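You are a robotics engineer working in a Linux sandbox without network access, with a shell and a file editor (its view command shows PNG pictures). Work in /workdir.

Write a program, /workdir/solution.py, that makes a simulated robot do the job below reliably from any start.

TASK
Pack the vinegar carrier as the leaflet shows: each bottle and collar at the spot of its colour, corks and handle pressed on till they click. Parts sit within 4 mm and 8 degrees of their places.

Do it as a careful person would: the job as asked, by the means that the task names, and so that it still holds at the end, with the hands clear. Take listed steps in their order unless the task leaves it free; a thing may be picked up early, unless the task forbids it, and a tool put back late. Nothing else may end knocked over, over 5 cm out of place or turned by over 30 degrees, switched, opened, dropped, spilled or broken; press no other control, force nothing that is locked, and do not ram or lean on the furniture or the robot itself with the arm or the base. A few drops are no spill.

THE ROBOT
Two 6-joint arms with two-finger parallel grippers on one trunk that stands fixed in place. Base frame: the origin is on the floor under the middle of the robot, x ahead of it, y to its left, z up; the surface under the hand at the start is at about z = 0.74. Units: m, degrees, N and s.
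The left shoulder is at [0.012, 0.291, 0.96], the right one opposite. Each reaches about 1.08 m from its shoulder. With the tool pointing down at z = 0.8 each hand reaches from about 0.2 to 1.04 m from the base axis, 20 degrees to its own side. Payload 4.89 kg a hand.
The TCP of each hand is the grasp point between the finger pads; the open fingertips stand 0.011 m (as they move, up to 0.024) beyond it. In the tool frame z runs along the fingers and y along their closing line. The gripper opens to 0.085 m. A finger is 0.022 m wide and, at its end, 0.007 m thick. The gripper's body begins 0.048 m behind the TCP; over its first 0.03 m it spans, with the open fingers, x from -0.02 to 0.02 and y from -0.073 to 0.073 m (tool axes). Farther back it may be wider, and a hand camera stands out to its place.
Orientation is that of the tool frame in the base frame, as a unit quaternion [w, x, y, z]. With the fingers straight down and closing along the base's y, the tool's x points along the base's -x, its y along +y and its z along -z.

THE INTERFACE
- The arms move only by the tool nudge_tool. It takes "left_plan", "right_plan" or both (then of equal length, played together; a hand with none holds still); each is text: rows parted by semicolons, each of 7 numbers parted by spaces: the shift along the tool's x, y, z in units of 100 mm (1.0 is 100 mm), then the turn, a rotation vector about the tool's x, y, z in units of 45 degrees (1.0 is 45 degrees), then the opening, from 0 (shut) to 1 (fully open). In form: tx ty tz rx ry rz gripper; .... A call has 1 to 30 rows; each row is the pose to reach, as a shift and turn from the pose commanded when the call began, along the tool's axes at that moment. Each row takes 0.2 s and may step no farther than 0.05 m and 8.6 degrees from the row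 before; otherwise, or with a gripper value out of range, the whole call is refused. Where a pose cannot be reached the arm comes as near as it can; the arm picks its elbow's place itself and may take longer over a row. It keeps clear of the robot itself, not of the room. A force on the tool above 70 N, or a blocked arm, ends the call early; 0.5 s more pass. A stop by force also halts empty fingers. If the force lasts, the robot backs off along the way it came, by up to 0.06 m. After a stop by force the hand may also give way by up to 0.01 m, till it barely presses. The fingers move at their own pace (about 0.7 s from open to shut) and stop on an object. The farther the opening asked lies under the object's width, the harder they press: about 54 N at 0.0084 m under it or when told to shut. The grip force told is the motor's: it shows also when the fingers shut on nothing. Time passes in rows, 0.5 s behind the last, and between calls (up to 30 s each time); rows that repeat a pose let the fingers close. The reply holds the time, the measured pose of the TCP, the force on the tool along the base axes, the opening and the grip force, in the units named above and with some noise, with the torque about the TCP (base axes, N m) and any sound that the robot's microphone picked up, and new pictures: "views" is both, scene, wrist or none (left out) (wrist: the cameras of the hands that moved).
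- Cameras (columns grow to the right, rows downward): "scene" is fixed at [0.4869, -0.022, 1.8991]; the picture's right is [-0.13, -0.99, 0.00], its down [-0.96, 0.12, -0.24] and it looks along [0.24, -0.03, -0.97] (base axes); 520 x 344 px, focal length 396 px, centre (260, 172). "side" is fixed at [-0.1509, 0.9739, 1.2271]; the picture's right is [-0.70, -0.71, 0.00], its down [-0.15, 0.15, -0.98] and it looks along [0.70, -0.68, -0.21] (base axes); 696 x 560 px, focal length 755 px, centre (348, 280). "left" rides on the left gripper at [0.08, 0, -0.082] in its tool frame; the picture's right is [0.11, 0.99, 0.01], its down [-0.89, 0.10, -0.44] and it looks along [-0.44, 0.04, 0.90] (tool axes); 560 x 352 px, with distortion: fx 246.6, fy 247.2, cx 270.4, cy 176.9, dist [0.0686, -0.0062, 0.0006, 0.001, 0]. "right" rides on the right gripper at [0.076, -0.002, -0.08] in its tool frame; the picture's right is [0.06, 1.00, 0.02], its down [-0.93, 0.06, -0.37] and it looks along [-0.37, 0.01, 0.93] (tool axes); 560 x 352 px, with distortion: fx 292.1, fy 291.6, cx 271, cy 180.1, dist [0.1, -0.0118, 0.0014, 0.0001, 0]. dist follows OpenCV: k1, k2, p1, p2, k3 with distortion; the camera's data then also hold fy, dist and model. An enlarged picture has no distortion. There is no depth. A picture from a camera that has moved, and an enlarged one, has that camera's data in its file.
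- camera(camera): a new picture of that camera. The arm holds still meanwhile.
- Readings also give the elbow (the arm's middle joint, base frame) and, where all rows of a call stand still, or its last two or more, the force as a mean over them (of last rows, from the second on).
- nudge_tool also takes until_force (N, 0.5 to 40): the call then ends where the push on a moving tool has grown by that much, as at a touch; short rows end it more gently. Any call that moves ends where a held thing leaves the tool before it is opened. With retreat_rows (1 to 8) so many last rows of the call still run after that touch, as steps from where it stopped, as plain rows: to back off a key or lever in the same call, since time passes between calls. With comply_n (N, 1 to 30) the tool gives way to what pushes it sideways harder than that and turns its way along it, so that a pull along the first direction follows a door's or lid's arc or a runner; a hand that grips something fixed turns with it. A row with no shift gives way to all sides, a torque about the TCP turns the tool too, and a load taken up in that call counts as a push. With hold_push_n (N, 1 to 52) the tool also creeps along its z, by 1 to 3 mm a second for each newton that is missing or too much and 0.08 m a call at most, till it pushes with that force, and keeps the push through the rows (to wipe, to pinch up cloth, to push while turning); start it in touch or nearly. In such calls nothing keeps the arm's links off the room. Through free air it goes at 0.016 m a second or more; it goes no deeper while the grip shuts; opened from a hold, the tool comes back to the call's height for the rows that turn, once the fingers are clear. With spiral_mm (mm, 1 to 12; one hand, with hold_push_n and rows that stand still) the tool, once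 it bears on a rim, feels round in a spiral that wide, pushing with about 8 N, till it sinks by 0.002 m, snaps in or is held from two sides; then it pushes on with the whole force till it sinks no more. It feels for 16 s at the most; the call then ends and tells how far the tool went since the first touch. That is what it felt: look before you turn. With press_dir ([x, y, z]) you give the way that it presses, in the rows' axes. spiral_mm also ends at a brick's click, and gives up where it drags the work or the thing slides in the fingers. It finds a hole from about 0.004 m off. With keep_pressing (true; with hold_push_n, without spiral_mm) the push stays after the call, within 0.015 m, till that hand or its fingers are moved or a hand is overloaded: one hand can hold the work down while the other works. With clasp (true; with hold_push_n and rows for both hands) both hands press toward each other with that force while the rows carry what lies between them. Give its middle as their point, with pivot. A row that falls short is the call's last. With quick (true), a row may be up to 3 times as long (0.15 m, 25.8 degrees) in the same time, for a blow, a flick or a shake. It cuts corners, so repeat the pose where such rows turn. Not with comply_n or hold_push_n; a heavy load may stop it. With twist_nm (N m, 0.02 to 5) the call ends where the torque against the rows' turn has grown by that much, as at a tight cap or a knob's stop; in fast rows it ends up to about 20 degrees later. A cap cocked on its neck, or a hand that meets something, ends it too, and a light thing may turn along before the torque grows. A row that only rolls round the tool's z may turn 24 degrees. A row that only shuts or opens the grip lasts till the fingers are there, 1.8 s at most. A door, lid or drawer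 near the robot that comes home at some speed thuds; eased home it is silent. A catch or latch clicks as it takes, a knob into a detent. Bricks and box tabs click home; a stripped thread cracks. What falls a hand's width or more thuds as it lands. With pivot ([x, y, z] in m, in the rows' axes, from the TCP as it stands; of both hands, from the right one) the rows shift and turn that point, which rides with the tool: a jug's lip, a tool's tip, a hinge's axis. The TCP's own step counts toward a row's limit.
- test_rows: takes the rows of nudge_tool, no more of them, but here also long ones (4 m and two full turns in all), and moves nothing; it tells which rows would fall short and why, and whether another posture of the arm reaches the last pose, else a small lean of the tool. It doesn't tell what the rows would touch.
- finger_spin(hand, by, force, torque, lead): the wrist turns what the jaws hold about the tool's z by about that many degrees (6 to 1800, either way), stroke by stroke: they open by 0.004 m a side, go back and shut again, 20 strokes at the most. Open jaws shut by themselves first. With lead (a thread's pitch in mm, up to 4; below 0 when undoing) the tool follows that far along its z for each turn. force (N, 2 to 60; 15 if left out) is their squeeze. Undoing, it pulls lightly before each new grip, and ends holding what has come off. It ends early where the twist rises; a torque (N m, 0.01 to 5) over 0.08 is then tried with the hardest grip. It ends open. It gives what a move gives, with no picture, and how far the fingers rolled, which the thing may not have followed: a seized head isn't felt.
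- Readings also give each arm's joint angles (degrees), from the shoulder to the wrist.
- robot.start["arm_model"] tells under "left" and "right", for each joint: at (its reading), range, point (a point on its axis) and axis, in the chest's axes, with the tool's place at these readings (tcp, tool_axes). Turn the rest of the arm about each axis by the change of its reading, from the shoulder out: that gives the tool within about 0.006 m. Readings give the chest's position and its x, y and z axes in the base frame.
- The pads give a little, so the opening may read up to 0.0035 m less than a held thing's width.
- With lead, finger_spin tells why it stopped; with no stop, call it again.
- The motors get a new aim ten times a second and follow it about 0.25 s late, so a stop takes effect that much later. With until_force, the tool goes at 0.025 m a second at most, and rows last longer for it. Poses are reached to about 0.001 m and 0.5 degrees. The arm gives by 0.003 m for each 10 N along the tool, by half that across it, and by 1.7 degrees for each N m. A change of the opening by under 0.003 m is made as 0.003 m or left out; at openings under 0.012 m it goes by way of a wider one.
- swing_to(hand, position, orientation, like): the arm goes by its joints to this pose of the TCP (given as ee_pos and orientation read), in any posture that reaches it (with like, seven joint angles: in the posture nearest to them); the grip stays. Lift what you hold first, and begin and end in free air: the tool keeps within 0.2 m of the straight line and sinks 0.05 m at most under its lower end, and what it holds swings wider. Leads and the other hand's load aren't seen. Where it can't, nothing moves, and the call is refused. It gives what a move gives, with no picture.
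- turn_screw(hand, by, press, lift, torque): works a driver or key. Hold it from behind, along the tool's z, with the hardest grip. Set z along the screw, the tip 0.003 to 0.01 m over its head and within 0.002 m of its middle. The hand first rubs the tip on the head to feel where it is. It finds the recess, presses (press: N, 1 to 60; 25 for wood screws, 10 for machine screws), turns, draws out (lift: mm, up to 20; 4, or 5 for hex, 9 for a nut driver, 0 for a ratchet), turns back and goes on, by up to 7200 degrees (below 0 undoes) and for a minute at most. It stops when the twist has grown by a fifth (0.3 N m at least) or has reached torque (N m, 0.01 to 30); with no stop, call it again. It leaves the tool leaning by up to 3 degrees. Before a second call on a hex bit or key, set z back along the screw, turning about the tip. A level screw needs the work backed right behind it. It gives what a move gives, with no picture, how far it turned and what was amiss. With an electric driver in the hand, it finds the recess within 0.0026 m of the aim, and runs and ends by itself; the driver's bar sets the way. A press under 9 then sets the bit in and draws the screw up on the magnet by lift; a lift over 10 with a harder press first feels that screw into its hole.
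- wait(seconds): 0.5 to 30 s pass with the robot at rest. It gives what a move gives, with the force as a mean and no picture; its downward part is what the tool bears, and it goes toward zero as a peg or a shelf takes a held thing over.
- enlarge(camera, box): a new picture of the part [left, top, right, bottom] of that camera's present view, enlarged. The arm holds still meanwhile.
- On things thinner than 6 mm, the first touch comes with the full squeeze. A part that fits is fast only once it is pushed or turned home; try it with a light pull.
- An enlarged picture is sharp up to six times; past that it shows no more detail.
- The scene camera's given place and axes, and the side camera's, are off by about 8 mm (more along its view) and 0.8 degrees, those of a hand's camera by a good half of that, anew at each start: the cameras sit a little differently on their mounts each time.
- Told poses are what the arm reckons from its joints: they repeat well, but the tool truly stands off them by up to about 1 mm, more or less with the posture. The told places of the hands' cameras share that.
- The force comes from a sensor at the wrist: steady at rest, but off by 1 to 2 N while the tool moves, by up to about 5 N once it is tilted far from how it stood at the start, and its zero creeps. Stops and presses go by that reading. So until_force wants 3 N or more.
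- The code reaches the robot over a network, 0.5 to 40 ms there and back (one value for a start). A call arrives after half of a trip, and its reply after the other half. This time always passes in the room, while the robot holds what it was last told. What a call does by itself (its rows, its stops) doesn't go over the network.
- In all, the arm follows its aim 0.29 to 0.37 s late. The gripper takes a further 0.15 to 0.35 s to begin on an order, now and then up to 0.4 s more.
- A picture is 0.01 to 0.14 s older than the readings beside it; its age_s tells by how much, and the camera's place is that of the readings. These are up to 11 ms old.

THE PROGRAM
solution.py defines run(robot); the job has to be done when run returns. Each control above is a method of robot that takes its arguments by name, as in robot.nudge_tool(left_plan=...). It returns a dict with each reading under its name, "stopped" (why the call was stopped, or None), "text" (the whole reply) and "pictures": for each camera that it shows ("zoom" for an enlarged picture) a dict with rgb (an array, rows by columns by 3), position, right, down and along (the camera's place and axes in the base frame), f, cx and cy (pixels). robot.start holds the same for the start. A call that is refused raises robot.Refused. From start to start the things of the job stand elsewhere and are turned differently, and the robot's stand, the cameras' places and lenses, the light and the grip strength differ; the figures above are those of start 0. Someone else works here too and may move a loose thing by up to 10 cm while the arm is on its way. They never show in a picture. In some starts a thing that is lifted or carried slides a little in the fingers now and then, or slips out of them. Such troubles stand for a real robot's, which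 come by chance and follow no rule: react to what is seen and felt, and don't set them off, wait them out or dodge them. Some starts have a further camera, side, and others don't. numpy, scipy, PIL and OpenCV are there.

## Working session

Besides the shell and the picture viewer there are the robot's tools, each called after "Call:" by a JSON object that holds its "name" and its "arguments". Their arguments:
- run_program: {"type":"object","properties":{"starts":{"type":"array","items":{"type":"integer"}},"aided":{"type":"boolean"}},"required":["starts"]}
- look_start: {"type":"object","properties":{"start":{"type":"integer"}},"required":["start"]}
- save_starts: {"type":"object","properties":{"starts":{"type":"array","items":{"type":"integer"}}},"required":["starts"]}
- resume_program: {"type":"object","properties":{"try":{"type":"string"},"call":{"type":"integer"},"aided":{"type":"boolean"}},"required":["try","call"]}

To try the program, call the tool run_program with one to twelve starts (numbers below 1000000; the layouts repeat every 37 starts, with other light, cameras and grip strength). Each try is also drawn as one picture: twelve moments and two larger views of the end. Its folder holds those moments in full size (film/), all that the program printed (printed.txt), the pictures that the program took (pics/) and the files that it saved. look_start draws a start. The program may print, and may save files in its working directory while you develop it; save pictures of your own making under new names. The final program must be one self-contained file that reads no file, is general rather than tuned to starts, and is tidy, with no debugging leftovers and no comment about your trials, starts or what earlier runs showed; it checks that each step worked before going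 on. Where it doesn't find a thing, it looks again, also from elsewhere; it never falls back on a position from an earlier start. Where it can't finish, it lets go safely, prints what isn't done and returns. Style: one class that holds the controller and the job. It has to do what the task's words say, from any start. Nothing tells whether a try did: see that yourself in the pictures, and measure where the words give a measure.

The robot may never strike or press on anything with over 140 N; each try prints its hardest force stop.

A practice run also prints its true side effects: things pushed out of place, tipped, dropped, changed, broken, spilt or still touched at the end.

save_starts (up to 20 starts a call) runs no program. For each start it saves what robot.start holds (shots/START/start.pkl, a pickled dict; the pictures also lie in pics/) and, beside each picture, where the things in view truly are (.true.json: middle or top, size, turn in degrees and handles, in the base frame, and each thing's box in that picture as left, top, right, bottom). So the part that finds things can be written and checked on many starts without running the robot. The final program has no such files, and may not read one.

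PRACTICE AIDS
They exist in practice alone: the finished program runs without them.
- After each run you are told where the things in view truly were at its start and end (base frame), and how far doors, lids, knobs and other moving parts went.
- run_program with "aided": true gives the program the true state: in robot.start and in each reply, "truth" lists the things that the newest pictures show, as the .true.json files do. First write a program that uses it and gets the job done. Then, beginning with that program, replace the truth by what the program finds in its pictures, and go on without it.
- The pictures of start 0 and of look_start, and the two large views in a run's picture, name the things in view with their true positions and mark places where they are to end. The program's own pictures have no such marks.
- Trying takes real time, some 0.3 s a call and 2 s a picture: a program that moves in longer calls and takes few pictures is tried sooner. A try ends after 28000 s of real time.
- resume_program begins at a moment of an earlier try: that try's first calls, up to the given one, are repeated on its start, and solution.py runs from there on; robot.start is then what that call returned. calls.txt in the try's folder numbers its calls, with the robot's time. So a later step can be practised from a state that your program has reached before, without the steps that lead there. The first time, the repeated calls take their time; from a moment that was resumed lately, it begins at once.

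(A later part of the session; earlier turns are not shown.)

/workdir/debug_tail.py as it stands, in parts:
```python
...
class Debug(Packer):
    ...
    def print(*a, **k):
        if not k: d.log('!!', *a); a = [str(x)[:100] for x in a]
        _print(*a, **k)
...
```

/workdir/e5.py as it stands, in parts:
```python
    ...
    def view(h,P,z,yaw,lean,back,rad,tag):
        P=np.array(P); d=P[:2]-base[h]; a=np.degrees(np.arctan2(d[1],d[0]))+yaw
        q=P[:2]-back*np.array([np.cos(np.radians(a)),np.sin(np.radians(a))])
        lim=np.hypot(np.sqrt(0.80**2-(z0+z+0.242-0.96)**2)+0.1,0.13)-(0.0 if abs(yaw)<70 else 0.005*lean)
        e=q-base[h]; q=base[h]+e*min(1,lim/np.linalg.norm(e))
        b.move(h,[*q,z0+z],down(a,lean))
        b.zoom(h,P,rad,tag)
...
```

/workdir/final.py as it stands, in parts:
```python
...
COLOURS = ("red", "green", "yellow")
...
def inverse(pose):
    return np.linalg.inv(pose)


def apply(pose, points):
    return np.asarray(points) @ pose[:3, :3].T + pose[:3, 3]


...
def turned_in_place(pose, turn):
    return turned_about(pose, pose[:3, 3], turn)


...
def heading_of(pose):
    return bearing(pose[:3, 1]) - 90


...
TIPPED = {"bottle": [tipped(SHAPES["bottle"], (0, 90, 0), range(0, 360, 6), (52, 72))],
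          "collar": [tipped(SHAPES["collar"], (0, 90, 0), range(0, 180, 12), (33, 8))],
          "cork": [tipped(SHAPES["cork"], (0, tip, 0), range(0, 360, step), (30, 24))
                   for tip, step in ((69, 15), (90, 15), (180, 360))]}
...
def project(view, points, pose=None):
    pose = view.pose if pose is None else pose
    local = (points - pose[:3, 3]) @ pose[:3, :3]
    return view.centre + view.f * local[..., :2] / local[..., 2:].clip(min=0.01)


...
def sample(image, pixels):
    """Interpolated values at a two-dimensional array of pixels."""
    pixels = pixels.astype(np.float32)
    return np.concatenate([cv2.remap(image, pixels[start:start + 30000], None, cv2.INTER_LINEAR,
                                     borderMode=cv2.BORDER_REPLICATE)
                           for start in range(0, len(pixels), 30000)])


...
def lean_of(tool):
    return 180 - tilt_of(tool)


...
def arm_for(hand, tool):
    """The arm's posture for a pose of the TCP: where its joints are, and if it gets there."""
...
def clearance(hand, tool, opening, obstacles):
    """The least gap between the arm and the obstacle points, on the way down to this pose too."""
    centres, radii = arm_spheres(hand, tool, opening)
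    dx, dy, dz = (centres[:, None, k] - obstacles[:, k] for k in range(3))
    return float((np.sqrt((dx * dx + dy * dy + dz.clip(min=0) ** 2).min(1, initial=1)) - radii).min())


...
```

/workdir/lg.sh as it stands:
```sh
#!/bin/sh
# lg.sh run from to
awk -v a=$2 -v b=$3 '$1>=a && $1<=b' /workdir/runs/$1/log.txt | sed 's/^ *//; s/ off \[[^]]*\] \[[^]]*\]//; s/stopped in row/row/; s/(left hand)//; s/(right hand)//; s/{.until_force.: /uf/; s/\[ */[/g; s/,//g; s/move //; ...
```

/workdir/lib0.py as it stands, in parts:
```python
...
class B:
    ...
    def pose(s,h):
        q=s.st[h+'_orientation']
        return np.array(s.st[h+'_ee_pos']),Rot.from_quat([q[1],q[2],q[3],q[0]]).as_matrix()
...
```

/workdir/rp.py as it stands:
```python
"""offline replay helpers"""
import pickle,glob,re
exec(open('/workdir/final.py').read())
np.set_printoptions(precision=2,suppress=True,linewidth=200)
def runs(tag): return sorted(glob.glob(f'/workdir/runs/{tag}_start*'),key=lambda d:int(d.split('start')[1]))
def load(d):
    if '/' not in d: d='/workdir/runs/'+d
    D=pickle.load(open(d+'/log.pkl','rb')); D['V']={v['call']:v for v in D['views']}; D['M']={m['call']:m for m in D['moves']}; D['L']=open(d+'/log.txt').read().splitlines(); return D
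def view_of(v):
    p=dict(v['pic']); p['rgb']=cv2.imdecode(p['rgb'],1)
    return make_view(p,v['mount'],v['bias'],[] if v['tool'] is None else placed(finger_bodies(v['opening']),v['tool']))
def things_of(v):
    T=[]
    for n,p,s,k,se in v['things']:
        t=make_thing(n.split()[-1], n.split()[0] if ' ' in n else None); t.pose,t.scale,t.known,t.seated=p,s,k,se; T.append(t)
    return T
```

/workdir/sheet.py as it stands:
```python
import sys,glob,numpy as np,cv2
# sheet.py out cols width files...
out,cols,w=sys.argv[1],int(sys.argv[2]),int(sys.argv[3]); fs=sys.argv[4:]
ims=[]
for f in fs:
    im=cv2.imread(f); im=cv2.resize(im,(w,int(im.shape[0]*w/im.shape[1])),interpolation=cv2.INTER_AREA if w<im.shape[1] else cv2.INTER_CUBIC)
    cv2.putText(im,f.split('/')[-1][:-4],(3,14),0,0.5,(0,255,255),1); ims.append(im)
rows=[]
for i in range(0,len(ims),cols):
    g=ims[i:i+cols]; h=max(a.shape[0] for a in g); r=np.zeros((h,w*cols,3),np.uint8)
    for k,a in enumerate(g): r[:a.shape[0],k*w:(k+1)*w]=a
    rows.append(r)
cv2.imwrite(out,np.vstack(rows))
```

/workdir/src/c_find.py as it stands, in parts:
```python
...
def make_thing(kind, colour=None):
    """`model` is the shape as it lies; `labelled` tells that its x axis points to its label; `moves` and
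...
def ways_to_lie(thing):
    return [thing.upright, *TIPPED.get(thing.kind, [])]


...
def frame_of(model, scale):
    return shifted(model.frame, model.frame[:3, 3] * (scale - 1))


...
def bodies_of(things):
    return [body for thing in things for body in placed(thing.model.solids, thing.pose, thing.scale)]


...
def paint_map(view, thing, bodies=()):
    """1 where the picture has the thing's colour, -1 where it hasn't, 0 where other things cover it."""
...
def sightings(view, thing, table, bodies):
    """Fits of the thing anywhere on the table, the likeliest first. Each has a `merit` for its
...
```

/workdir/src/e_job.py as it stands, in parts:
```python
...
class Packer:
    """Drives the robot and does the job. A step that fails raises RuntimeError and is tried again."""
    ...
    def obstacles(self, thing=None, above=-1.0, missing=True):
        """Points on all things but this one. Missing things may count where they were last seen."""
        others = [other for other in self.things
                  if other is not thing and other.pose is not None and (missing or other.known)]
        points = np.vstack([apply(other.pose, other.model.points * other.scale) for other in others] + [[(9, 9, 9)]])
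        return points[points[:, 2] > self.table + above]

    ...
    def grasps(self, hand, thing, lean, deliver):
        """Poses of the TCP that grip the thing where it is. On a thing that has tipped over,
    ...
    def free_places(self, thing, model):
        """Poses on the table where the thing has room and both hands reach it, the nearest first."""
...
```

Call:
{"name": "run_program", "arguments": {"starts": [45,48,49,50,51,52], "aided": true}}

```text
start 45: the program ran to its end; ended at 680 s after 478 calls; force stops 0; side effects: none; picture: runs/020_start45/film.png
truly, at the start (base frame, m): bottle carrier middle [0.737, 0.171, 0.851], turned -99.0 degrees; raspberry vinegar bottle middle [0.745, 0.436, 0.825], turned 63.0 degrees; red neck collar middle [0.793, -0.139, 0.742], turned 138.0 degrees; tarragon vinegar bottle middle [0.628, 0.319, 0.825], turned -168.0 degrees; green neck collar middle [0.83, 0.013, 0.742], turned 98.0 degrees; honey vinegar bottle middle [0.927, 0.29, 0.825], turned -68.0 degrees; yellow neck collar middle [0.762, -0.064, 0.742], turned 167.0 degrees; cork stopper middle [0.651, 0.181, 0.748], turned -73.0 degrees; cork stopper middle [0.623, 0.09, 0.748], turned -13.0 degrees; cork stopper middle [0.827, 0.239, 0.748], turned -12.0 degrees; oak handle middle [0.909, 0.059, 0.742], turned -77.0 degrees
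truly, at the end (base frame, m): bottle carrier middle [0.529, 0.037, 0.851], turned -87.0 degrees; raspberry vinegar bottle middle [0.526, 0.103, 0.834], turned -85.0 degrees; red neck collar middle [0.526, 0.103, 0.893], turned -111.0 degrees; tarragon vinegar bottle middle [0.529, 0.036, 0.834], turned -89.0 degrees; green neck collar middle [0.529, 0.036, 0.893], turned 26.0 degrees; honey vinegar bottle middle [0.532, -0.03, 0.834], turned -86.0 degrees; yellow neck collar middle [0.532, -0.029, 0.893], turned -115.0 degrees; cork stopper middle [0.526, 0.103, 0.923], turned 162.0 degrees; cork stopper middle [0.529, 0.036, 0.923], turned -56.0 degrees; cork stopper middle [0.532, -0.03, 0.923], turned -99.0 degrees; oak handle middle [0.529, 0.037, 0.961], turned -87.0 degrees
Trying again: dropped
Trying again: dropped
Trying again: dropped
Trying again: dropped
The carrier is packed.
off 0.7/2 1.2/-2 1.1/1 0.3 1.0 0.3 T3 0.3 1.0 0.9 1.0
calls 478 clock 680.1 cpu 39 carrier drop-bottle-0 drop-collar-20 drop-cork-75 cork drop-handle-0

start 48: the program ran to its end; ended at 723 s after 516 calls; force stops 0; side effects: none; picture: runs/020_start48/film.png
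truly, at the start (base frame, m): bottle carrier middle [0.888, 0.035, 0.84], turned -23.0 degrees; raspberry vinegar bottle middle [0.891, 0.444, 0.817], turned -41.0 degrees; red neck collar middle [0.843, -0.169, 0.743], turned 130.0 degrees; tarragon vinegar bottle middle [0.858, 0.305, 0.817], turned 114.0 degrees; green neck collar middle [0.807, -0.301, 0.743], turned -159.0 degrees; honey vinegar bottle middle [0.715, 0.246, 0.817], turned 119.0 degrees; yellow neck collar middle [0.841, -0.088, 0.743], turned -54.0 degrees; cork stopper middle [0.971, -0.303, 0.749], turned -30.0 degrees; cork stopper middle [0.7, 0.064, 0.749], turned 63.0 degrees; cork stopper middle [0.66, -0.128, 0.749], turned -126.0 degrees; oak handle middle [0.926, -0.179, 0.743], turned 82.0 degrees
truly, at the end (base frame, m): bottle carrier middle [0.633, -0.011, 0.84], turned -23.0 degrees; raspberry vinegar bottle middle [0.58, 0.013, 0.824], turned -16.0 degrees; red neck collar middle [0.58, 0.014, 0.877], turned 123.0 degrees; tarragon vinegar bottle middle [0.634, -0.011, 0.824], turned -23.0 degrees; green neck collar middle [0.634, -0.011, 0.877], turned 176.0 degrees; honey vinegar bottle middle [0.687, -0.033, 0.824], turned -22.0 degrees; yellow neck collar middle [0.687, -0.033, 0.877], turned -94.0 degrees; cork stopper middle [0.634, -0.011, 0.904], turned -52.0 degrees; cork stopper middle [0.687, -0.033, 0.904], turned 114.0 degrees; cork stopper middle [0.58, 0.013, 0.904], turned -93.0 degrees; oak handle middle [0.633, -0.011, 0.937], turned 157.0 degrees
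Trying again: dropped
Trying again: dropped
Trying again: dropped
Trying again: dropped
The carrier is packed.
off 1.2/7 1.1/0 1.2/1 2.0 1.0 1.2 1.2 1.1 1.2 0.9
calls 516 clock 722.9 cpu 46 carrier drop-bottle-30 bottle drop-collar-75 drop-cork-0 cork drop-handle-0

start 49: the program ran to its end; ended at 499 s after 378 calls; force stops 0; side effects: none; picture: runs/020_start49/film.png
truly, at the start (base frame, m): bottle carrier middle [0.666, 0.028, 0.852], turned 20.0 degrees; raspberry vinegar bottle middle [0.762, 0.163, 0.826], turned 43.0 degrees; red neck collar middle [0.745, -0.291, 0.744], turned 62.0 degrees; tarragon vinegar bottle middle [0.538, 0.199, 0.826], turned 35.0 degrees; green neck collar middle [0.7, -0.148, 0.744], turned -138.0 degrees; honey vinegar bottle middle [0.759, 0.297, 0.826], turned 82.0 degrees; yellow neck collar middle [0.77, -0.18, 0.744], turned -36.0 degrees; cork stopper middle [0.857, -0.341, 0.75], turned 22.0 degrees; cork stopper middle [0.871, 0.007, 0.75], turned 76.0 degrees; cork stopper middle [0.673, -0.342, 0.75], turned -99.0 degrees; oak handle middle [0.816, -0.166, 0.744], turned -76.0 degrees
truly, at the end (base frame, m): bottle carrier middle [0.667, 0.028, 0.852], turned 20.0 degrees; raspberry vinegar bottle middle [0.606, 0.005, 0.835], turned 20.0 degrees; red neck collar middle [0.607, 0.005, 0.894], turned 52.0 degrees; tarragon vinegar bottle middle [0.666, 0.029, 0.835], turned 23.0 degrees; green neck collar middle [0.666, 0.029, 0.894], turned -115.0 degrees; honey vinegar bottle middle [0.729, 0.052, 0.835], turned 24.0 degrees; yellow neck collar middle [0.729, 0.052, 0.894], turned -30.0 degrees; cork stopper middle [0.857, -0.341, 0.75], turned 22.0 degrees; cork stopper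 middle [0.871, 0.007, 0.75], turned 76.0 degrees; cork stopper middle [0.753, -0.342, 0.749], turned -94.0 degrees; oak handle middle [0.816, -0.166, 0.744], turned -76.0 degrees
Trying again: dropped
Trying again: dropped
Trying again: no grip reaches the red collar
Trying again: no grip reaches the red collar
Trying again: no grip reaches the red collar
Trying again: dropped
Trying again: no grip reaches the cork
Trying again: no grip reaches the cork
Trying again: no grip reaches the cork
Trying again: no grip reaches the cork
Trying again: no grip reaches the cork
Trying again: no grip reaches the cork
Trying again: no grip reaches the cork
Stopping: a step keeps failing
Not done: cork, cork, cork, handle.
off 0.5/0 1.5/3 1.4/4 1.3 T3 1.5 1.4 316.8 268.4 228.7 326.0
calls 378 clock 499.2 cpu 50 drop-bottle-30 bottle drop-collar-20 collar collar collar drop-cork-50 cork cork cork cork cork cork cork

start 50: the program ran to its end; ended at 162 s after 104 calls; force stops 0; side effects: none; picture: runs/020_start50/film.png
truly, at the start (base frame, m): bottle carrier middle [0.736, 0.012, 0.846], turned -101.0 degrees; raspberry vinegar bottle middle [0.653, 0.11, 0.821], turned 19.0 degrees; red neck collar middle [0.599, -0.378, 0.74], turned 151.0 degrees; tarragon vinegar bottle middle [0.862, 0.322, 0.821], turned -57.0 degrees; green neck collar middle [0.734, -0.157, 0.74], turned 132.0 degrees; honey vinegar bottle middle [0.892, 0.107, 0.821], turned -7.0 degrees; yellow neck collar middle [0.744, -0.222, 0.74], turned -27.0 degrees; cork stopper middle [0.826, 0.197, 0.746], turned 68.0 degrees; cork stopper middle [0.87, -0.026, 0.746], turned -58.0 degrees; cork stopper middle [0.604, -0.068, 0.746], turned -119.0 degrees; oak handle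 middle [0.863, -0.186, 0.74], turned -88.0 degrees; leaflet middle [1.013, -0.375, 0.872], turned -99.0 degrees
truly, at the end (base frame, m): bottle carrier middle [0.738, 0.011, 0.846], turned -103.0 degrees; raspberry vinegar bottle middle [0.68, 0.151, 0.759], turned -63.0 degrees; red neck collar middle [0.599, -0.378, 0.74], turned 151.0 degrees; tarragon vinegar bottle middle [0.862, 0.322, 0.821], turned -57.0 degrees; green neck collar middle [0.734, -0.157, 0.74], turned 132.0 degrees; honey vinegar bottle middle [0.892, 0.107, 0.821], turned -7.0 degrees; yellow neck collar middle [0.744, -0.222, 0.74], turned -27.0 degrees; cork stopper middle [0.826, 0.197, 0.746], turned 68.0 degrees; cork stopper middle [0.87, -0.026, 0.746], turned -58.0 degrees; cork stopper middle [0.604, -0.068, 0.746], turned -119.0 degrees; oak handle middle [0.863, -0.186, 0.74], turned -88.0 degrees
Trying again: dropped
Trying again: there is no free place for the red bottle
Trying again: there is no free place for the red bottle
Trying again: there is no free place for the red bottle
Trying again: there is no free place for the red bottle
Trying again: there is no free place for the red bottle
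Trying again: there is no free place for the red bottle
Trying again: there is no free place for the red bottle
Stopping: a step keeps failing
Not done: red bottle, green bottle, yellow bottle, red collar, green collar, yellow collar, cork, co
off 126.9/40 T90 334.9/46 231.0/96 498.7 223.1 225.9 222.6 266.7 317.6 314.7
calls 104 clock 161.9 cpu 20 drop-bottle-25 bottle

start 51: the program ran to its end; ended at 618 s after 456 calls; force stops 0; side effects: none; picture: runs/020_start51/film.png
truly, at the start (base frame, m): bottle carrier middle [0.803, 0.068, 0.84], turned -95.0 degrees; raspberry vinegar bottle middle [0.846, 0.333, 0.816], turned -57.0 degrees; red neck collar middle [0.788, -0.075, 0.741], turned -98.0 degrees; tarragon vinegar bottle middle [0.844, 0.466, 0.816], turned -108.0 degrees; green neck collar middle [0.805, -0.298, 0.741], turned -58.0 degrees; honey vinegar bottle middle [0.693, 0.385, 0.816], turned -136.0 degrees; yellow neck collar middle [0.815, -0.25, 0.741], turned 51.0 degrees; cork stopper middle [0.7, -0.049, 0.746], turned 159.0 degrees; cork stopper middle [0.739, -0.244, 0.746], turned 109.0 degrees; cork stopper middle [0.922, -0.335, 0.746], turned -47.0 degrees; oak handle middle [0.921, -0.063, 0.741], turned -97.0 degrees
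truly, at the end (base frame, m): bottle carrier middle [0.624, 0.114, 0.84], turned -95.0 degrees; raspberry vinegar bottle middle [0.628, 0.173, 0.824], turned -94.0 degrees; red neck collar middle [0.628, 0.174, 0.878], turned -28.0 degrees; tarragon vinegar bottle middle [0.626, 0.115, 0.824], turned -99.0 degrees; green neck collar middle [0.626, 0.115, 0.878], turned -50.0 degrees; honey vinegar bottle middle [0.62, 0.054, 0.824], turned -94.0 degrees; yellow neck collar middle [0.62, 0.054, 0.878], turned 135.0 degrees; cork stopper middle [0.628, 0.173, 0.905], turned 139.0 degrees; cork stopper middle [0.626, 0.115, 0.905], turned -90.0 degrees; cork stopper middle [0.62, 0.054, 0.905], turned 38.0 degrees; oak handle middle [0.624, 0.114, 0.939], turned -95.0 degrees
Trying again: dropped
Trying again: dropped
The carrier is packed.
off 1.8/1 2.2/-4 1.7/1 1.7 2.2 1.7 1.8 2.3 1.7 0.3
calls 456 clock 617.5 cpu 36 carrier drop-bottle-25 bottle drop-handle-0

start 52: the program ran to its end; ended at 172 s after 118 calls; force stops 0; side effects: none; picture: runs/020_start52/film.png
truly, at the start (base frame, m): bottle carrier middle [0.83, 0.16, 0.841], turned -160.0 degrees; raspberry vinegar bottle middle [0.649, 0.415, 0.819], turned -27.0 degrees; red neck collar middle [0.9, -0.236, 0.746], turned 82.0 degrees; tarragon vinegar bottle middle [0.855, 0.271, 0.819], turned -11.0 degrees; green neck collar middle [0.826, -0.101, 0.746], turned 127.0 degrees; honey vinegar bottle middle [0.638, 0.242, 0.819], turned 152.0 degrees; yellow neck collar middle [0.849, -0.192, 0.746], turned -19.0 degrees; cork stopper middle [0.541, -0.064, 0.752], turned -136.0 degrees; cork stopper middle [0.784, 0.037, 0.752], turned -122.0 degrees; cork stopper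 middle [0.551, 0.035, 0.752], turned -3.0 degrees; oak handle middle [0.936, -0.091, 0.746], turned 83.0 degrees
truly, at the end (base frame, m): bottle carrier middle [0.621, 0.131, 0.841], turned -172.0 degrees; raspberry vinegar bottle middle [0.649, 0.415, 0.819], turned -27.0 degrees; red neck collar middle [0.9, -0.236, 0.746], turned 82.0 degrees; tarragon vinegar bottle middle [0.855, 0.271, 0.819], turned -11.0 degrees; green neck collar middle [0.826, -0.101, 0.746], turned 127.0 degrees; honey vinegar bottle middle [0.676, 0.249, 0.763], turned 65.0 degrees; yellow neck collar middle [0.849, -0.192, 0.746], turned -19.0 degrees; cork stopper middle [0.541, -0.064, 0.752], turned -136.0 degrees; cork stopper middle [0.784, 0.037, 0.752], turned -122.0 degrees; cork stopper middle [0.551, 0.035, 0.752], turned -3.0 degrees; oak handle middle [0.936, -0.091, 0.746], turned 83.0 degrees
Trying again: dropped
Trying again: there is no free place for the yellow bottle
Trying again: there is no free place for the yellow bottle
Trying again: there is no free place for the yellow bottle
Trying again: there is no free place for the yellow bottle
Trying again: there is no free place for the yellow bottle
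Trying again: there is no free place for the yellow bottle
Trying again: there is no free place for the yellow bottle
Stopping: a step keeps failing
Not done: red bottle, green bottle, yellow bottle, red collar, green collar, yellow collar, cork, co
off 277.5/145 272.8/161 180.0/-123 T90 455.4 336.4 444.6 223.6 241.7 280.7 429.5
calls 118 clock 171.8 cpu 19 carrier drop-bottle-30 bottle
```

```bash
cd /workdir && cat >> rp.py <<'E'
def packer_at(D,call,tips={}):
    """a Packer with the things as they were at that picture"""
    st=pickle.load(open('/workdir/shots/0/start.pkl','rb'))
    P=Packer(SimpleNamespace(start=st,Refused=KeyError)); v=D['V'][call]; P.table=v['table']
    for t,(n,p,s,k,se) in zip(P.things,v['things']): t.pose,t.scale,t.known,t.seated=p,s,k,se
    first=[w for w in D['views'] if all(t[1] is not None for t in w['things'])][0]
    P.on_table+=[t[1][:3,3] for t in first['things'][2:]]
    for h in P.hands:
        h.calibrated=True; m=[m for m in D['moves'] if m['hand']==h.name and m['call']<=call]
        if m: h.aim=m[-1]['goal']
    P.order=COLOURS; P.front=1
    return P
E
./lg.sh 020_start49 225 380 | grep -v '^[0-9]* [lr] ' | grep -i 'red collar\|cork\|@@' | cut -c1-130 | awk 'NR<14 || (NR>36 && NR<54)'; ./lg.sh 020_start52 85 112 | grep -v '^[0-9]* [lr] '| cut -c1-130
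```

```text
225 M right red collar True sup 0.62/0.52 sh 1.00 TIP 90 [988.8 -68.4 735.3] d [-2.2 -0.7] err [259.8 221.6 8.7] tilt 0 yaw 43.2
227 M right red collar True sup 0.60/0.29 sh 1.00 TIP 90 [987.2 -69. 735.3] d [-1.6 -0.6] err [258.2 221. 8.7] tilt 0 yaw 43.1
227 == bring red collar
227 !! Trying again: no grip reaches the red collar
227 == pack red collar
229 M right red collar True sup 0.59/0.38 sh 1.00 TIP 90 [987.4 -69.1 735.3] d [0.2 -0.1] err [258.4 220.9 8.7] tilt 0 yaw 43.2
231 M right red collar True sup 0.62/0.41 sh 1.00 TIP 90 [986.8 -68.8 735.3] d [-0.6 0.2] err [257.8 221.2 8.7] tilt 0 yaw 43.1
231 == bring red collar
231 !! Trying again: no grip reaches the red collar
231 == pack red collar
233 M right red collar True sup 0.60/0.48 sh 1.00 TIP 90 [987.2 -69.5 735.3] d [0.4 -0.7] err [258.2 220.5 8.7] tilt 0 yaw 42.9
235 M right red collar False sup 0.48/0.16 sh 1.00 TIP 90 [993.6 -47.5 735.3] d [6.5 22. ] err [264.6 242.5 8.7] tilt 0 yaw 45.2
236 M right red collar False sup 0.56/0.31 sh 1.00 TIP 90 [996.3 -67.4 735.3] d [9.1 1.8] err [267.3 222.6 8.7] tilt 0 yaw 40.4
361 !! Trying again: no grip reaches the cork
361 == pack cork
363 M right cork True sup 0.82/0.81 sh 1.00 TIP 69 [750.6 -341.9 735.3] d [-0. -0.1] err [-2.4 0.1 3. ] tilt 68 yaw -87.6
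364 == bring cork
364 !! Trying again: no grip reaches the cork
364 == pack cork
366 M right cork True sup 0.81/0.80 sh 1.00 TIP 69 [750.6 -341.8 735.3] d [-0. 0.] err [-2.4 0.2 3. ] tilt 68 yaw -87.6
367 == bring cork
367 !! Trying again: no grip reaches the cork
367 == pack cork
369 M right cork True sup 0.83/0.82 sh 1.00 TIP 69 [750.7 -341.7 735.3] d [0.2 0.1] err [-2.3 0.3 3. ] tilt 68 yaw -87.5
370 == bring cork
370 !! Trying again: no grip reaches the cork
370 == pack cork
372 M right cork True sup 0.79/0.75 sh 1.00 TIP 69 [750.7 -341.8 735.3] d [-0.1 -0.1] err [-2.3 0.2 3. ] tilt 68 yaw -87.5
373 == bring cork
373 !! Trying again: no grip reaches the cork
86 !! Trying again: dropped
88 == pack yellow bottle
91 ** moved honey vinegar bottle [667. 230. 763.] by 64 tilt 90
92 M scene yellow bottle False sup 0.51/0.29 sh 0.45 TIP 90 [663. 227.6 738.7] d [11.2 -9.1] err [-4. -2.4 -0.2] tilt 90 yaw -89.4
93 M scene yellow bottle False sup 0.30/0.25 sh 1.00 TIP 90 [613. 254.3 738.7] d [0.5 -1.2] err [-54. 24.3 -0.2] tilt 90 yaw -89.4
94 M scene yellow bottle True sup 0.54/0.30 sh 0.45 TIP 90 [663. 227. 738.7] d [2. 12.1] err [-4. -3. -0.2] tilt 90 yaw -89.5
96 M left yellow bottle True sup 0.65/0.45 sh 1.00 TIP 90 [667.3 231.1 738.7] d [2.7 1.8] err [0.3 1.1 -0.2] tilt 90 yaw -89.9
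98 M left yellow bottle True sup 0.66/0.46 sh 1.00 TIP 90 [667.2 231.1 738.7] d [-0. -0.] err [0.2 1.1 -0.2] tilt 90 yaw -90.0
99 M left cork True sup 0.95/0.93 sh 0.63 [550.7 35. 738.7] d [-0.7 -0.2] err [-0.3 -0. -0.3] tilt 0
99 == bring yellow bottle
102 M left yellow bottle True sup 0.77/0.58 sh 0.69 TIP 90 [668.2 230.1 738.7] d [1. -0.9] err [1.2 0.1 -0.2] tilt 90 yaw -89.7
106 took yellow bottle sup 0.97/0.87 sh 0.29 [-12.8 -0.1 7.8] d [0.1 -0.1 0. ] raw [0. 0. 0.] 0.0 err [0.9 -0.3 -0.2] tilt 90
106 !! Trying again: there is no free place for the yellow bottle
107 !! Trying again: there is no free place for the yellow bottle
108 !! Trying again: there is no free place for the yellow bottle
109 !! Trying again: there is no free place for the yellow bottle
110 !! Trying again: there is no free place for the yellow bottle
111 !! Trying again: there is no free place for the yellow bottle
112 !! Trying again: there is no free place for the yellow bottle
112 !! Stopping: a step keeps failing
```

```bash
cd /workdir && cat > q5.py <<'E'
from rp import *
D=load('020_start49'); P=packer_at(D,373)
t=P.corks[0]; t.model=TIPPED['cork'][0]; print(t.pose[:3,3],heading_of(t.pose))
ob=P.obstacles(t)
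for lean in (48,40,25,10,0):
    for h in P.hands:
        for tool in P.grasps(h,t,lean,False):
            a=arm_for(h,tool); print(lean,h.name,'spare %.2f twist %.0f clear %.3f'%(a.spare,a.twist,clearance(h,tool,0.046,ob)))
D=load('020_start52'); P=packer_at(D,106); v=D['V'][106]; h=P.hands[0]; t=P.bottles[2]
h.held=t; h.grip=v['grip']; h.width=0.05
for m in ways_to_lie(t):
    pl=list(P.free_places(t,m)); fr=frame_of(m,t.scale); print(len(pl),lean_of(fr@inverse(h.grip)))
    ob=P.obstacles(t)
    for p in pl[:1]:
        for turn in range(0,360,30):
            tool=turned_in_place(p,(0,0,turn))@fr@inverse(h.grip); a=arm_for(h,tool); print(turn,tool[:3,3],'spare %.2f twist %.0f clear %.3f'%(a.spare,a.twist,clearance(h,tool,0.066,ob)))
E
python3 q5.py; python3 -c "
import pickle; s=pickle.load(open('/workdir/shots/0/start.pkl','rb')); print([(j['at'],j['range']) for j in s['arm_model']['left']['joints']] if 'joints' in s['arm_model']['left'] else s['arm_model']['left'])"; ./lg.sh 020_start49 200 226 | grep -v '^[0-9]* [lr] ' | cut -c1-130; cd runs/020_start49;  python3 ../../sheet.py /workdir/v/a.png 3 400 m22[0-5]_red_collar.jpg
```

```text
[ 0.75 -0.34  0.74] -181.5268189050466
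48 left spare -0.01 twist -144 clear 0.035
48 right spare 0.38 twist -177 clear 0.042
40 left spare -0.01 twist -142 clear 0.021
40 right spare 0.37 twist -177 clear 0.052
25 left spare -0.04 twist -140 clear -0.002
25 right spare 0.34 twist -177 clear 0.064
10 left spare -0.08 twist -140 clear -0.020
10 right spare 0.28 twist -177 clear 0.073
0 left spare -0.11 twist -141 clear -0.023
0 right spare 0.23 twist -177 clear 0.074
164 80.14548880316394
0 [0.57 0.24 0.81] spare 0.48 twist -7 clear 0.039
30 [0.57 0.23 0.81] spare 0.44 twist 3 clear 0.012
60 [0.57 0.23 0.81] spare 0.36 twist 19 clear -0.006
90 [0.58 0.22 0.81] spare 0.32 twist 124 clear -0.040
120 [0.58 0.22 0.81] spare 0.16 twist 165 clear -0.021
150 [0.59 0.23 0.81] spare 0.07 twist 173 clear -0.021
180 [0.59 0.23 0.81] spare 0.04 twist 178 clear -0.031
210 [0.59 0.23 0.81] spare 0.05 twist -179 clear -0.039
240 [0.59 0.24 0.81] spare 0.12 twist -175 clear 0.036
270 [0.58 0.24 0.81] spare 0.22 twist -169 clear -0.040
300 [0.58 0.24 0.81] spare 0.37 twist -151 clear 0.017
330 [0.57 0.24 0.81] spare 0.46 twist -39 clear 0.053
0 9.85470772238844
{'at': [20.49, 11.65, 0.0, 83.47, 95.18, 89.96, 20.5], 'range': [[-170.0, 170.0], [-95.0, 112.0], [0.0, 0.0], [2.0, 164.0], [-66.0, 273.0], [-170.0, 170.0], [-175.0, 175.0]], 'point': [[0.06, 0.42, 0.0], [0.0117, 0.2907, 0.0], [0.0117, 0.2907, 0.0], [0.1379, 0.3834, 0.4162], [0.5037, 0.2467, 0.3813], [0.4592, 0.1278, 0.3813], [0.5529, 0.0926, 0.2814]], 'axis': [[0.0, 0.0, -1.0], [0.3501, 0.9367, 0.0], [0.0, 0.0, 0.0], [0.3501, 0.9367, 0.0], [-0.3501, -0.9367, 0.0], [0.9367, -0.3501, 0.0011], [-0.0008, 0.001, 1.0]], 'slides': [False, False, False, False, False, False, False], 'tcp': [0.5531, 0.0925, 0.1393], 'tool_axes': [[-1.0, -0.0002, -0.0008], [-0.0002, 1.0, -0.001],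 [0.0008, -0.001, -1.0]]}
201 M right red collar True sup 0.99/0.98 sh 1.00 [743.9 -291.5 735.3] d [0. -0.] err [-1.1 -0.5 -0.3] tilt 0
208 took red collar sup 0.94/0.92 sh 1.00 [-0.8 -0.1 17.8] d [-0.3 -0.1 -0.1] raw [0. 0. 0.] 0.0 err [0.2 0.4 -0.3] tilt 0
209 @@ drop red collar 20
212 !! Trying again: dropped
214 ** moved red neck collar [729. -290. 744.] by 16 tilt 0
215 == pack red collar
219 M scene red collar True sup 0.58/0.36 sh 1.00 TIP 90 [987.3 -71.6 735.3] d [4.7 -2.2] err [258.3 218.4 8.7] tilt 0 yaw 36.3
221 M right red collar False sup 0.54/0.23 sh 1.00 TIP 90 [994.2 -67.4 735.3] d [7.6 2. ] err [265.2 222.6 8.7] tilt 0 yaw 39.0
223 M right red collar True sup 0.56/0.29 sh 1.00 TIP 90 [990.9 -67.7 735.3] d [-1. 0.4] err [261.9 222.3 8.7] tilt 0 yaw 43.2
223 == bring red collar
223 !! Trying again: no grip reaches the red collar
223 == pack red collar
225 M right red collar True sup 0.62/0.52 sh 1.00 TIP 90 [988.8 -68.4 735.3] d [-2.2 -0.7] err [259.8 221.6 8.7] tilt 0 yaw 43.2
```

View /workdir/v/a.png

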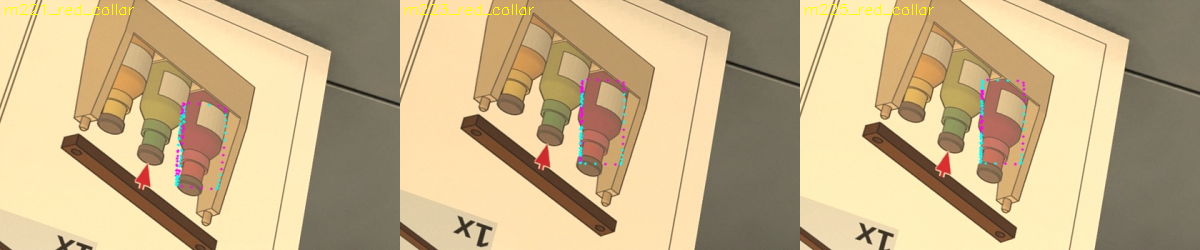

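```bash
cd /workdir && grep -h leaflet runs/020_start49/log.txt | cut -c1-120 | head; grep -c 'measure [lr].* leaflet' runs/01[89]*/log.txt | grep -v ':0'; grep -L 'leaflet True' runs/01[6-9]*/log.txt runs/020*/log.txt;  grep -L 'rack True' runs/01[6-9]*/log.txt runs/020*/log.txt; grep -h 'measure [lr].* leaflet' runs/01[89]*/log.txt | cut -c1-120 | head; ls runs/020_start49/pics | head -8
```

```text
  4   5.5 measure scene leaflet True sup 0.82/0.79 sh 0.66 [ 915.6 -366.8  740. ] d [0.  3.4] 
000_left.json
000_left.png
000_right.json
000_right.png
000_scene.json
000_scene.png
000_side.json
000_side.png
```

```bash
cd /workdir && cat > q6.py <<'E'
from rp import *
D=load('020_start49'); v=D['V'][218]; view=view_of(v); T=things_of(v); im=view.rgb.copy()
for b in bodies_of([T[0]]):
    cv2.polylines(im,[cv2.convexHull(project(view,b.corners).round().astype(np.int32))],True,(0,255,255))
a=cv2.imread('runs/020_start49/m004_leaflet.jpg')
cv2.imwrite('v/a.png',np.hstack([im[...,::-1],cv2.resize(a,(520,344))])); print(T[0].scale,T[0].known)
E
python3 q6.py; grep -h 'scene leaflet' runs/01[7-9]*/log.txt runs/020*/log.txt | awk '{print $8,$10}' | tr '\n' ';'
```

```text
1.0502719202778508 True
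1.00/1.00 0.89;0.92/0.86 0.77;0.84/0.73 0.81;0.97/0.95 0.77;0.92/0.86 0.77;0.96/0.92 0.63;0.73/0.65 0.86;1.00/1.00 1.00;1.00/1.00 0.67;0.97/0.95 0.68;0.97/0.94 0.61;1.00/1.00 1.00;1.00/1.00 0.75;1.00/1.00 1.00;1.00/1.00 1.00;1.00/1.00 0.72;0.92/0.86 0.77;1.00/1.00 1.00;1.00/1.00 1.00;0.84/0.77 0.75;1.00/1.00 0.62;1.00/1.00 1.00;0.99/0.98 1.00;0.94/0.88 0.71;1.00/1.00 0.93;1.00/1.00 0.86;0.98/0.95 0.69;1.00/1.00 0.92;1.00/1.00 0.86;0.98/0.97 0.92;0.82/0.79 0.66;1.00/1.00 0.62;1.00/1.00 0.65;1.00/1.00 0.90;
```

View /workdir/v/a.png

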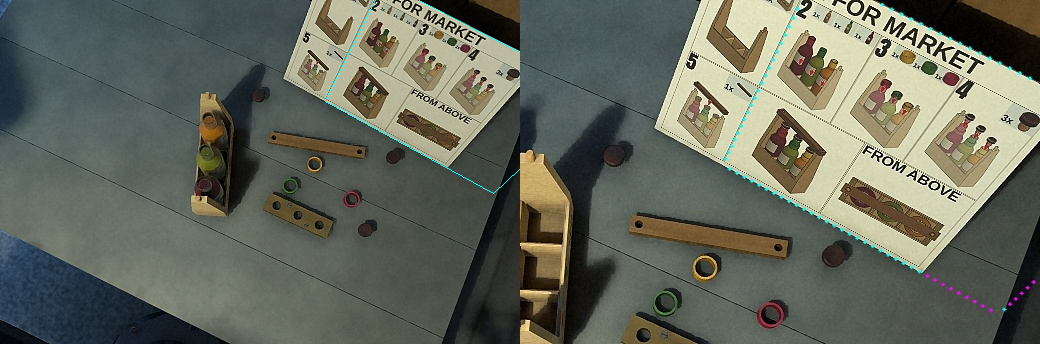

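```bash
cd /workdir && cat > q6.py <<'E'
from rp import *
import os
if not os.path.exists('/tmp/scenes.pkl'):
    S=[]
    for d in runs('017')+runs('018')+runs('019')+runs('020'):
        if d.split('start')[1] in [n.split('start')[1] for n,_ in S]: continue
        D=load(d); S.append((d[-11:],D['views'][:2]))
    pickle.dump(S,open('/tmp/scenes.pkl','wb'))
S=pickle.load(open('/tmp/scenes.pkl','rb'))
for n,vs in S:
    view=view_of(vs[0]); t=make_thing('leaflet'); paint=paint_map(view,t)
    out=[]
    for r in sightings(view,t,0.74,[])[:3]:
        p=sample(paint,project(view,apply(r.pose,t.model.skin*r.scale))[None])[0]
        out.append('%d,%d m%.2f s%.2f sh%.2f p%.2f|'%(*(r.pose[:2,3]*1000),r.merit,r.support,r.share,p.clip(min=0).sum()/(np.abs(p).sum()+1)))
    print(n[-2:],*out)
E
python3 q6.py
```

```text
t1 1060,-276 m1.00 s1.00 sh0.89 p0.63| 1060,-303 m0.73 s0.73 sh0.85 p0.60| 1057,-228 m0.56 s0.56 sh0.97 p0.65|
t2 848,-210 m0.82 s0.82 sh0.89 p0.73| 858,-170 m0.82 s0.82 sh0.85 p0.76| 874,-109 m0.62 s0.62 sh0.77 p0.69|
t9 1027,-237 m0.90 s0.90 sh0.77 p0.80| 1032,-263 m0.55 s0.55 sh0.79 p0.74|
10 1051,-243 m0.94 s0.94 sh0.74 p0.83|
11 1064,-152 m0.95 s0.95 sh0.62 p0.79| 1045,-264 m0.57 s0.60 sh0.62 p0.49|
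12 901,-355 m0.74 s0.74 sh0.86 p0.61| 909,-278 m0.72 s0.72 sh0.97 p0.75| 913,-247 m0.65 s0.65 sh0.93 p0.76|
13 925,-349 m0.70 s0.70 sh1.00 p0.81| 941,-382 m0.64 s0.64 sh1.00 p0.81| 944,-356 m0.58 s0.58 sh1.00 p0.81|
14 967,-113 m1.00 s1.00 sh0.66 p0.78|
15 967,-253 m0.97 s0.97 sh0.63 p0.79| 984,-221 m0.36 s0.36 sh0.62 p0.68|
16 916,-147 m0.97 s0.99 sh0.59 p0.76| 935,-158 m0.46 s0.50 sh0.55 p0.73|
17 1037,-275 m1.00 s1.00 sh1.00 p0.84| 1056,-288 m0.25 s0.25 sh1.00 p0.71|
18 1050,-258 m0.91 s0.91 sh0.75 p0.77|
19 1011,-315 m0.71 s0.71 sh1.00 p0.78| 1032,-318 m0.64 s0.64 sh1.00 p0.78| 1023,-295 m0.63 s0.63 sh1.00 p0.77|
37 996,-284 m1.00 s1.00 sh1.00 p0.83| 1000,-375 m0.56 s0.56 sh1.00 p0.64|
38 1049,-283 m0.89 s0.89 sh0.70 p0.81|
39 854,-189 m0.79 s0.79 sh0.80 p0.74| 864,-152 m0.67 s0.67 sh0.75 p0.77| 833,-267 m0.60 s0.60 sh0.89 p0.59|
40 935,-158 m1.00 s1.00 sh0.62 p0.78|
41 943,-125 m0.91 s0.91 sh1.00 p0.83| 941,-149 m0.63 s0.63 sh1.00 p0.76| 961,-111 m0.36 s0.36 sh0.96 p0.79|
42 816,-143 m0.78 s0.78 sh1.00 p0.80| 884,-162 m0.57 s0.57 sh1.00 p0.60| 817,-126 m0.43 s0.43 sh1.00 p0.72|
43 897,-203 m0.98 s0.98 sh0.69 p0.81|
44 925,-174 m0.94 s0.94 sh0.92 p0.76|
45 997,-72 m0.82 s0.82 sh0.86 p0.78| 1011,-177 m0.66 s0.66 sh0.83 p0.56| 1009,-68 m0.40 s0.40 sh0.85 p0.73|
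46 1022,-253 m1.00 s1.00 sh0.67 p0.79| 1021,-268 m0.74 s0.74 sh0.81 p0.78| 1044,-285 m0.30 s0.30 sh0.67 p0.72|
47 1066,-228 m1.00 s1.00 sh0.91 p0.81|
48 1043,-173 m0.99 s0.99 sh0.92 p0.72| 1038,-188 m0.78 s0.78 sh0.91 p0.68| 1023,-282 m0.75 s0.75 sh0.80 p0.54|
49 915,-370 m0.80 s0.80 sh0.65 p0.58| 934,-255 m0.76 s0.76 sh0.75 p0.72| 927,-269 m0.69 s0.69 sh0.79 p0.76|
50 916,-359 m0.94 s0.94 sh0.60 p0.73| 912,-380 m0.84 s0.84 sh0.62 p0.73| 895,-475 m0.63 s0.63 sh0.63 p0.55|
51 973,-116 m1.00 s1.00 sh0.65 p0.77|
52 998,-244 m0.72 s0.72 sh0.99 p0.77| 1000,-281 m0.66 s0.66 sh0.92 p0.78| 1003,-344 m0.57 s0.57 sh0.82 p0.69|
```

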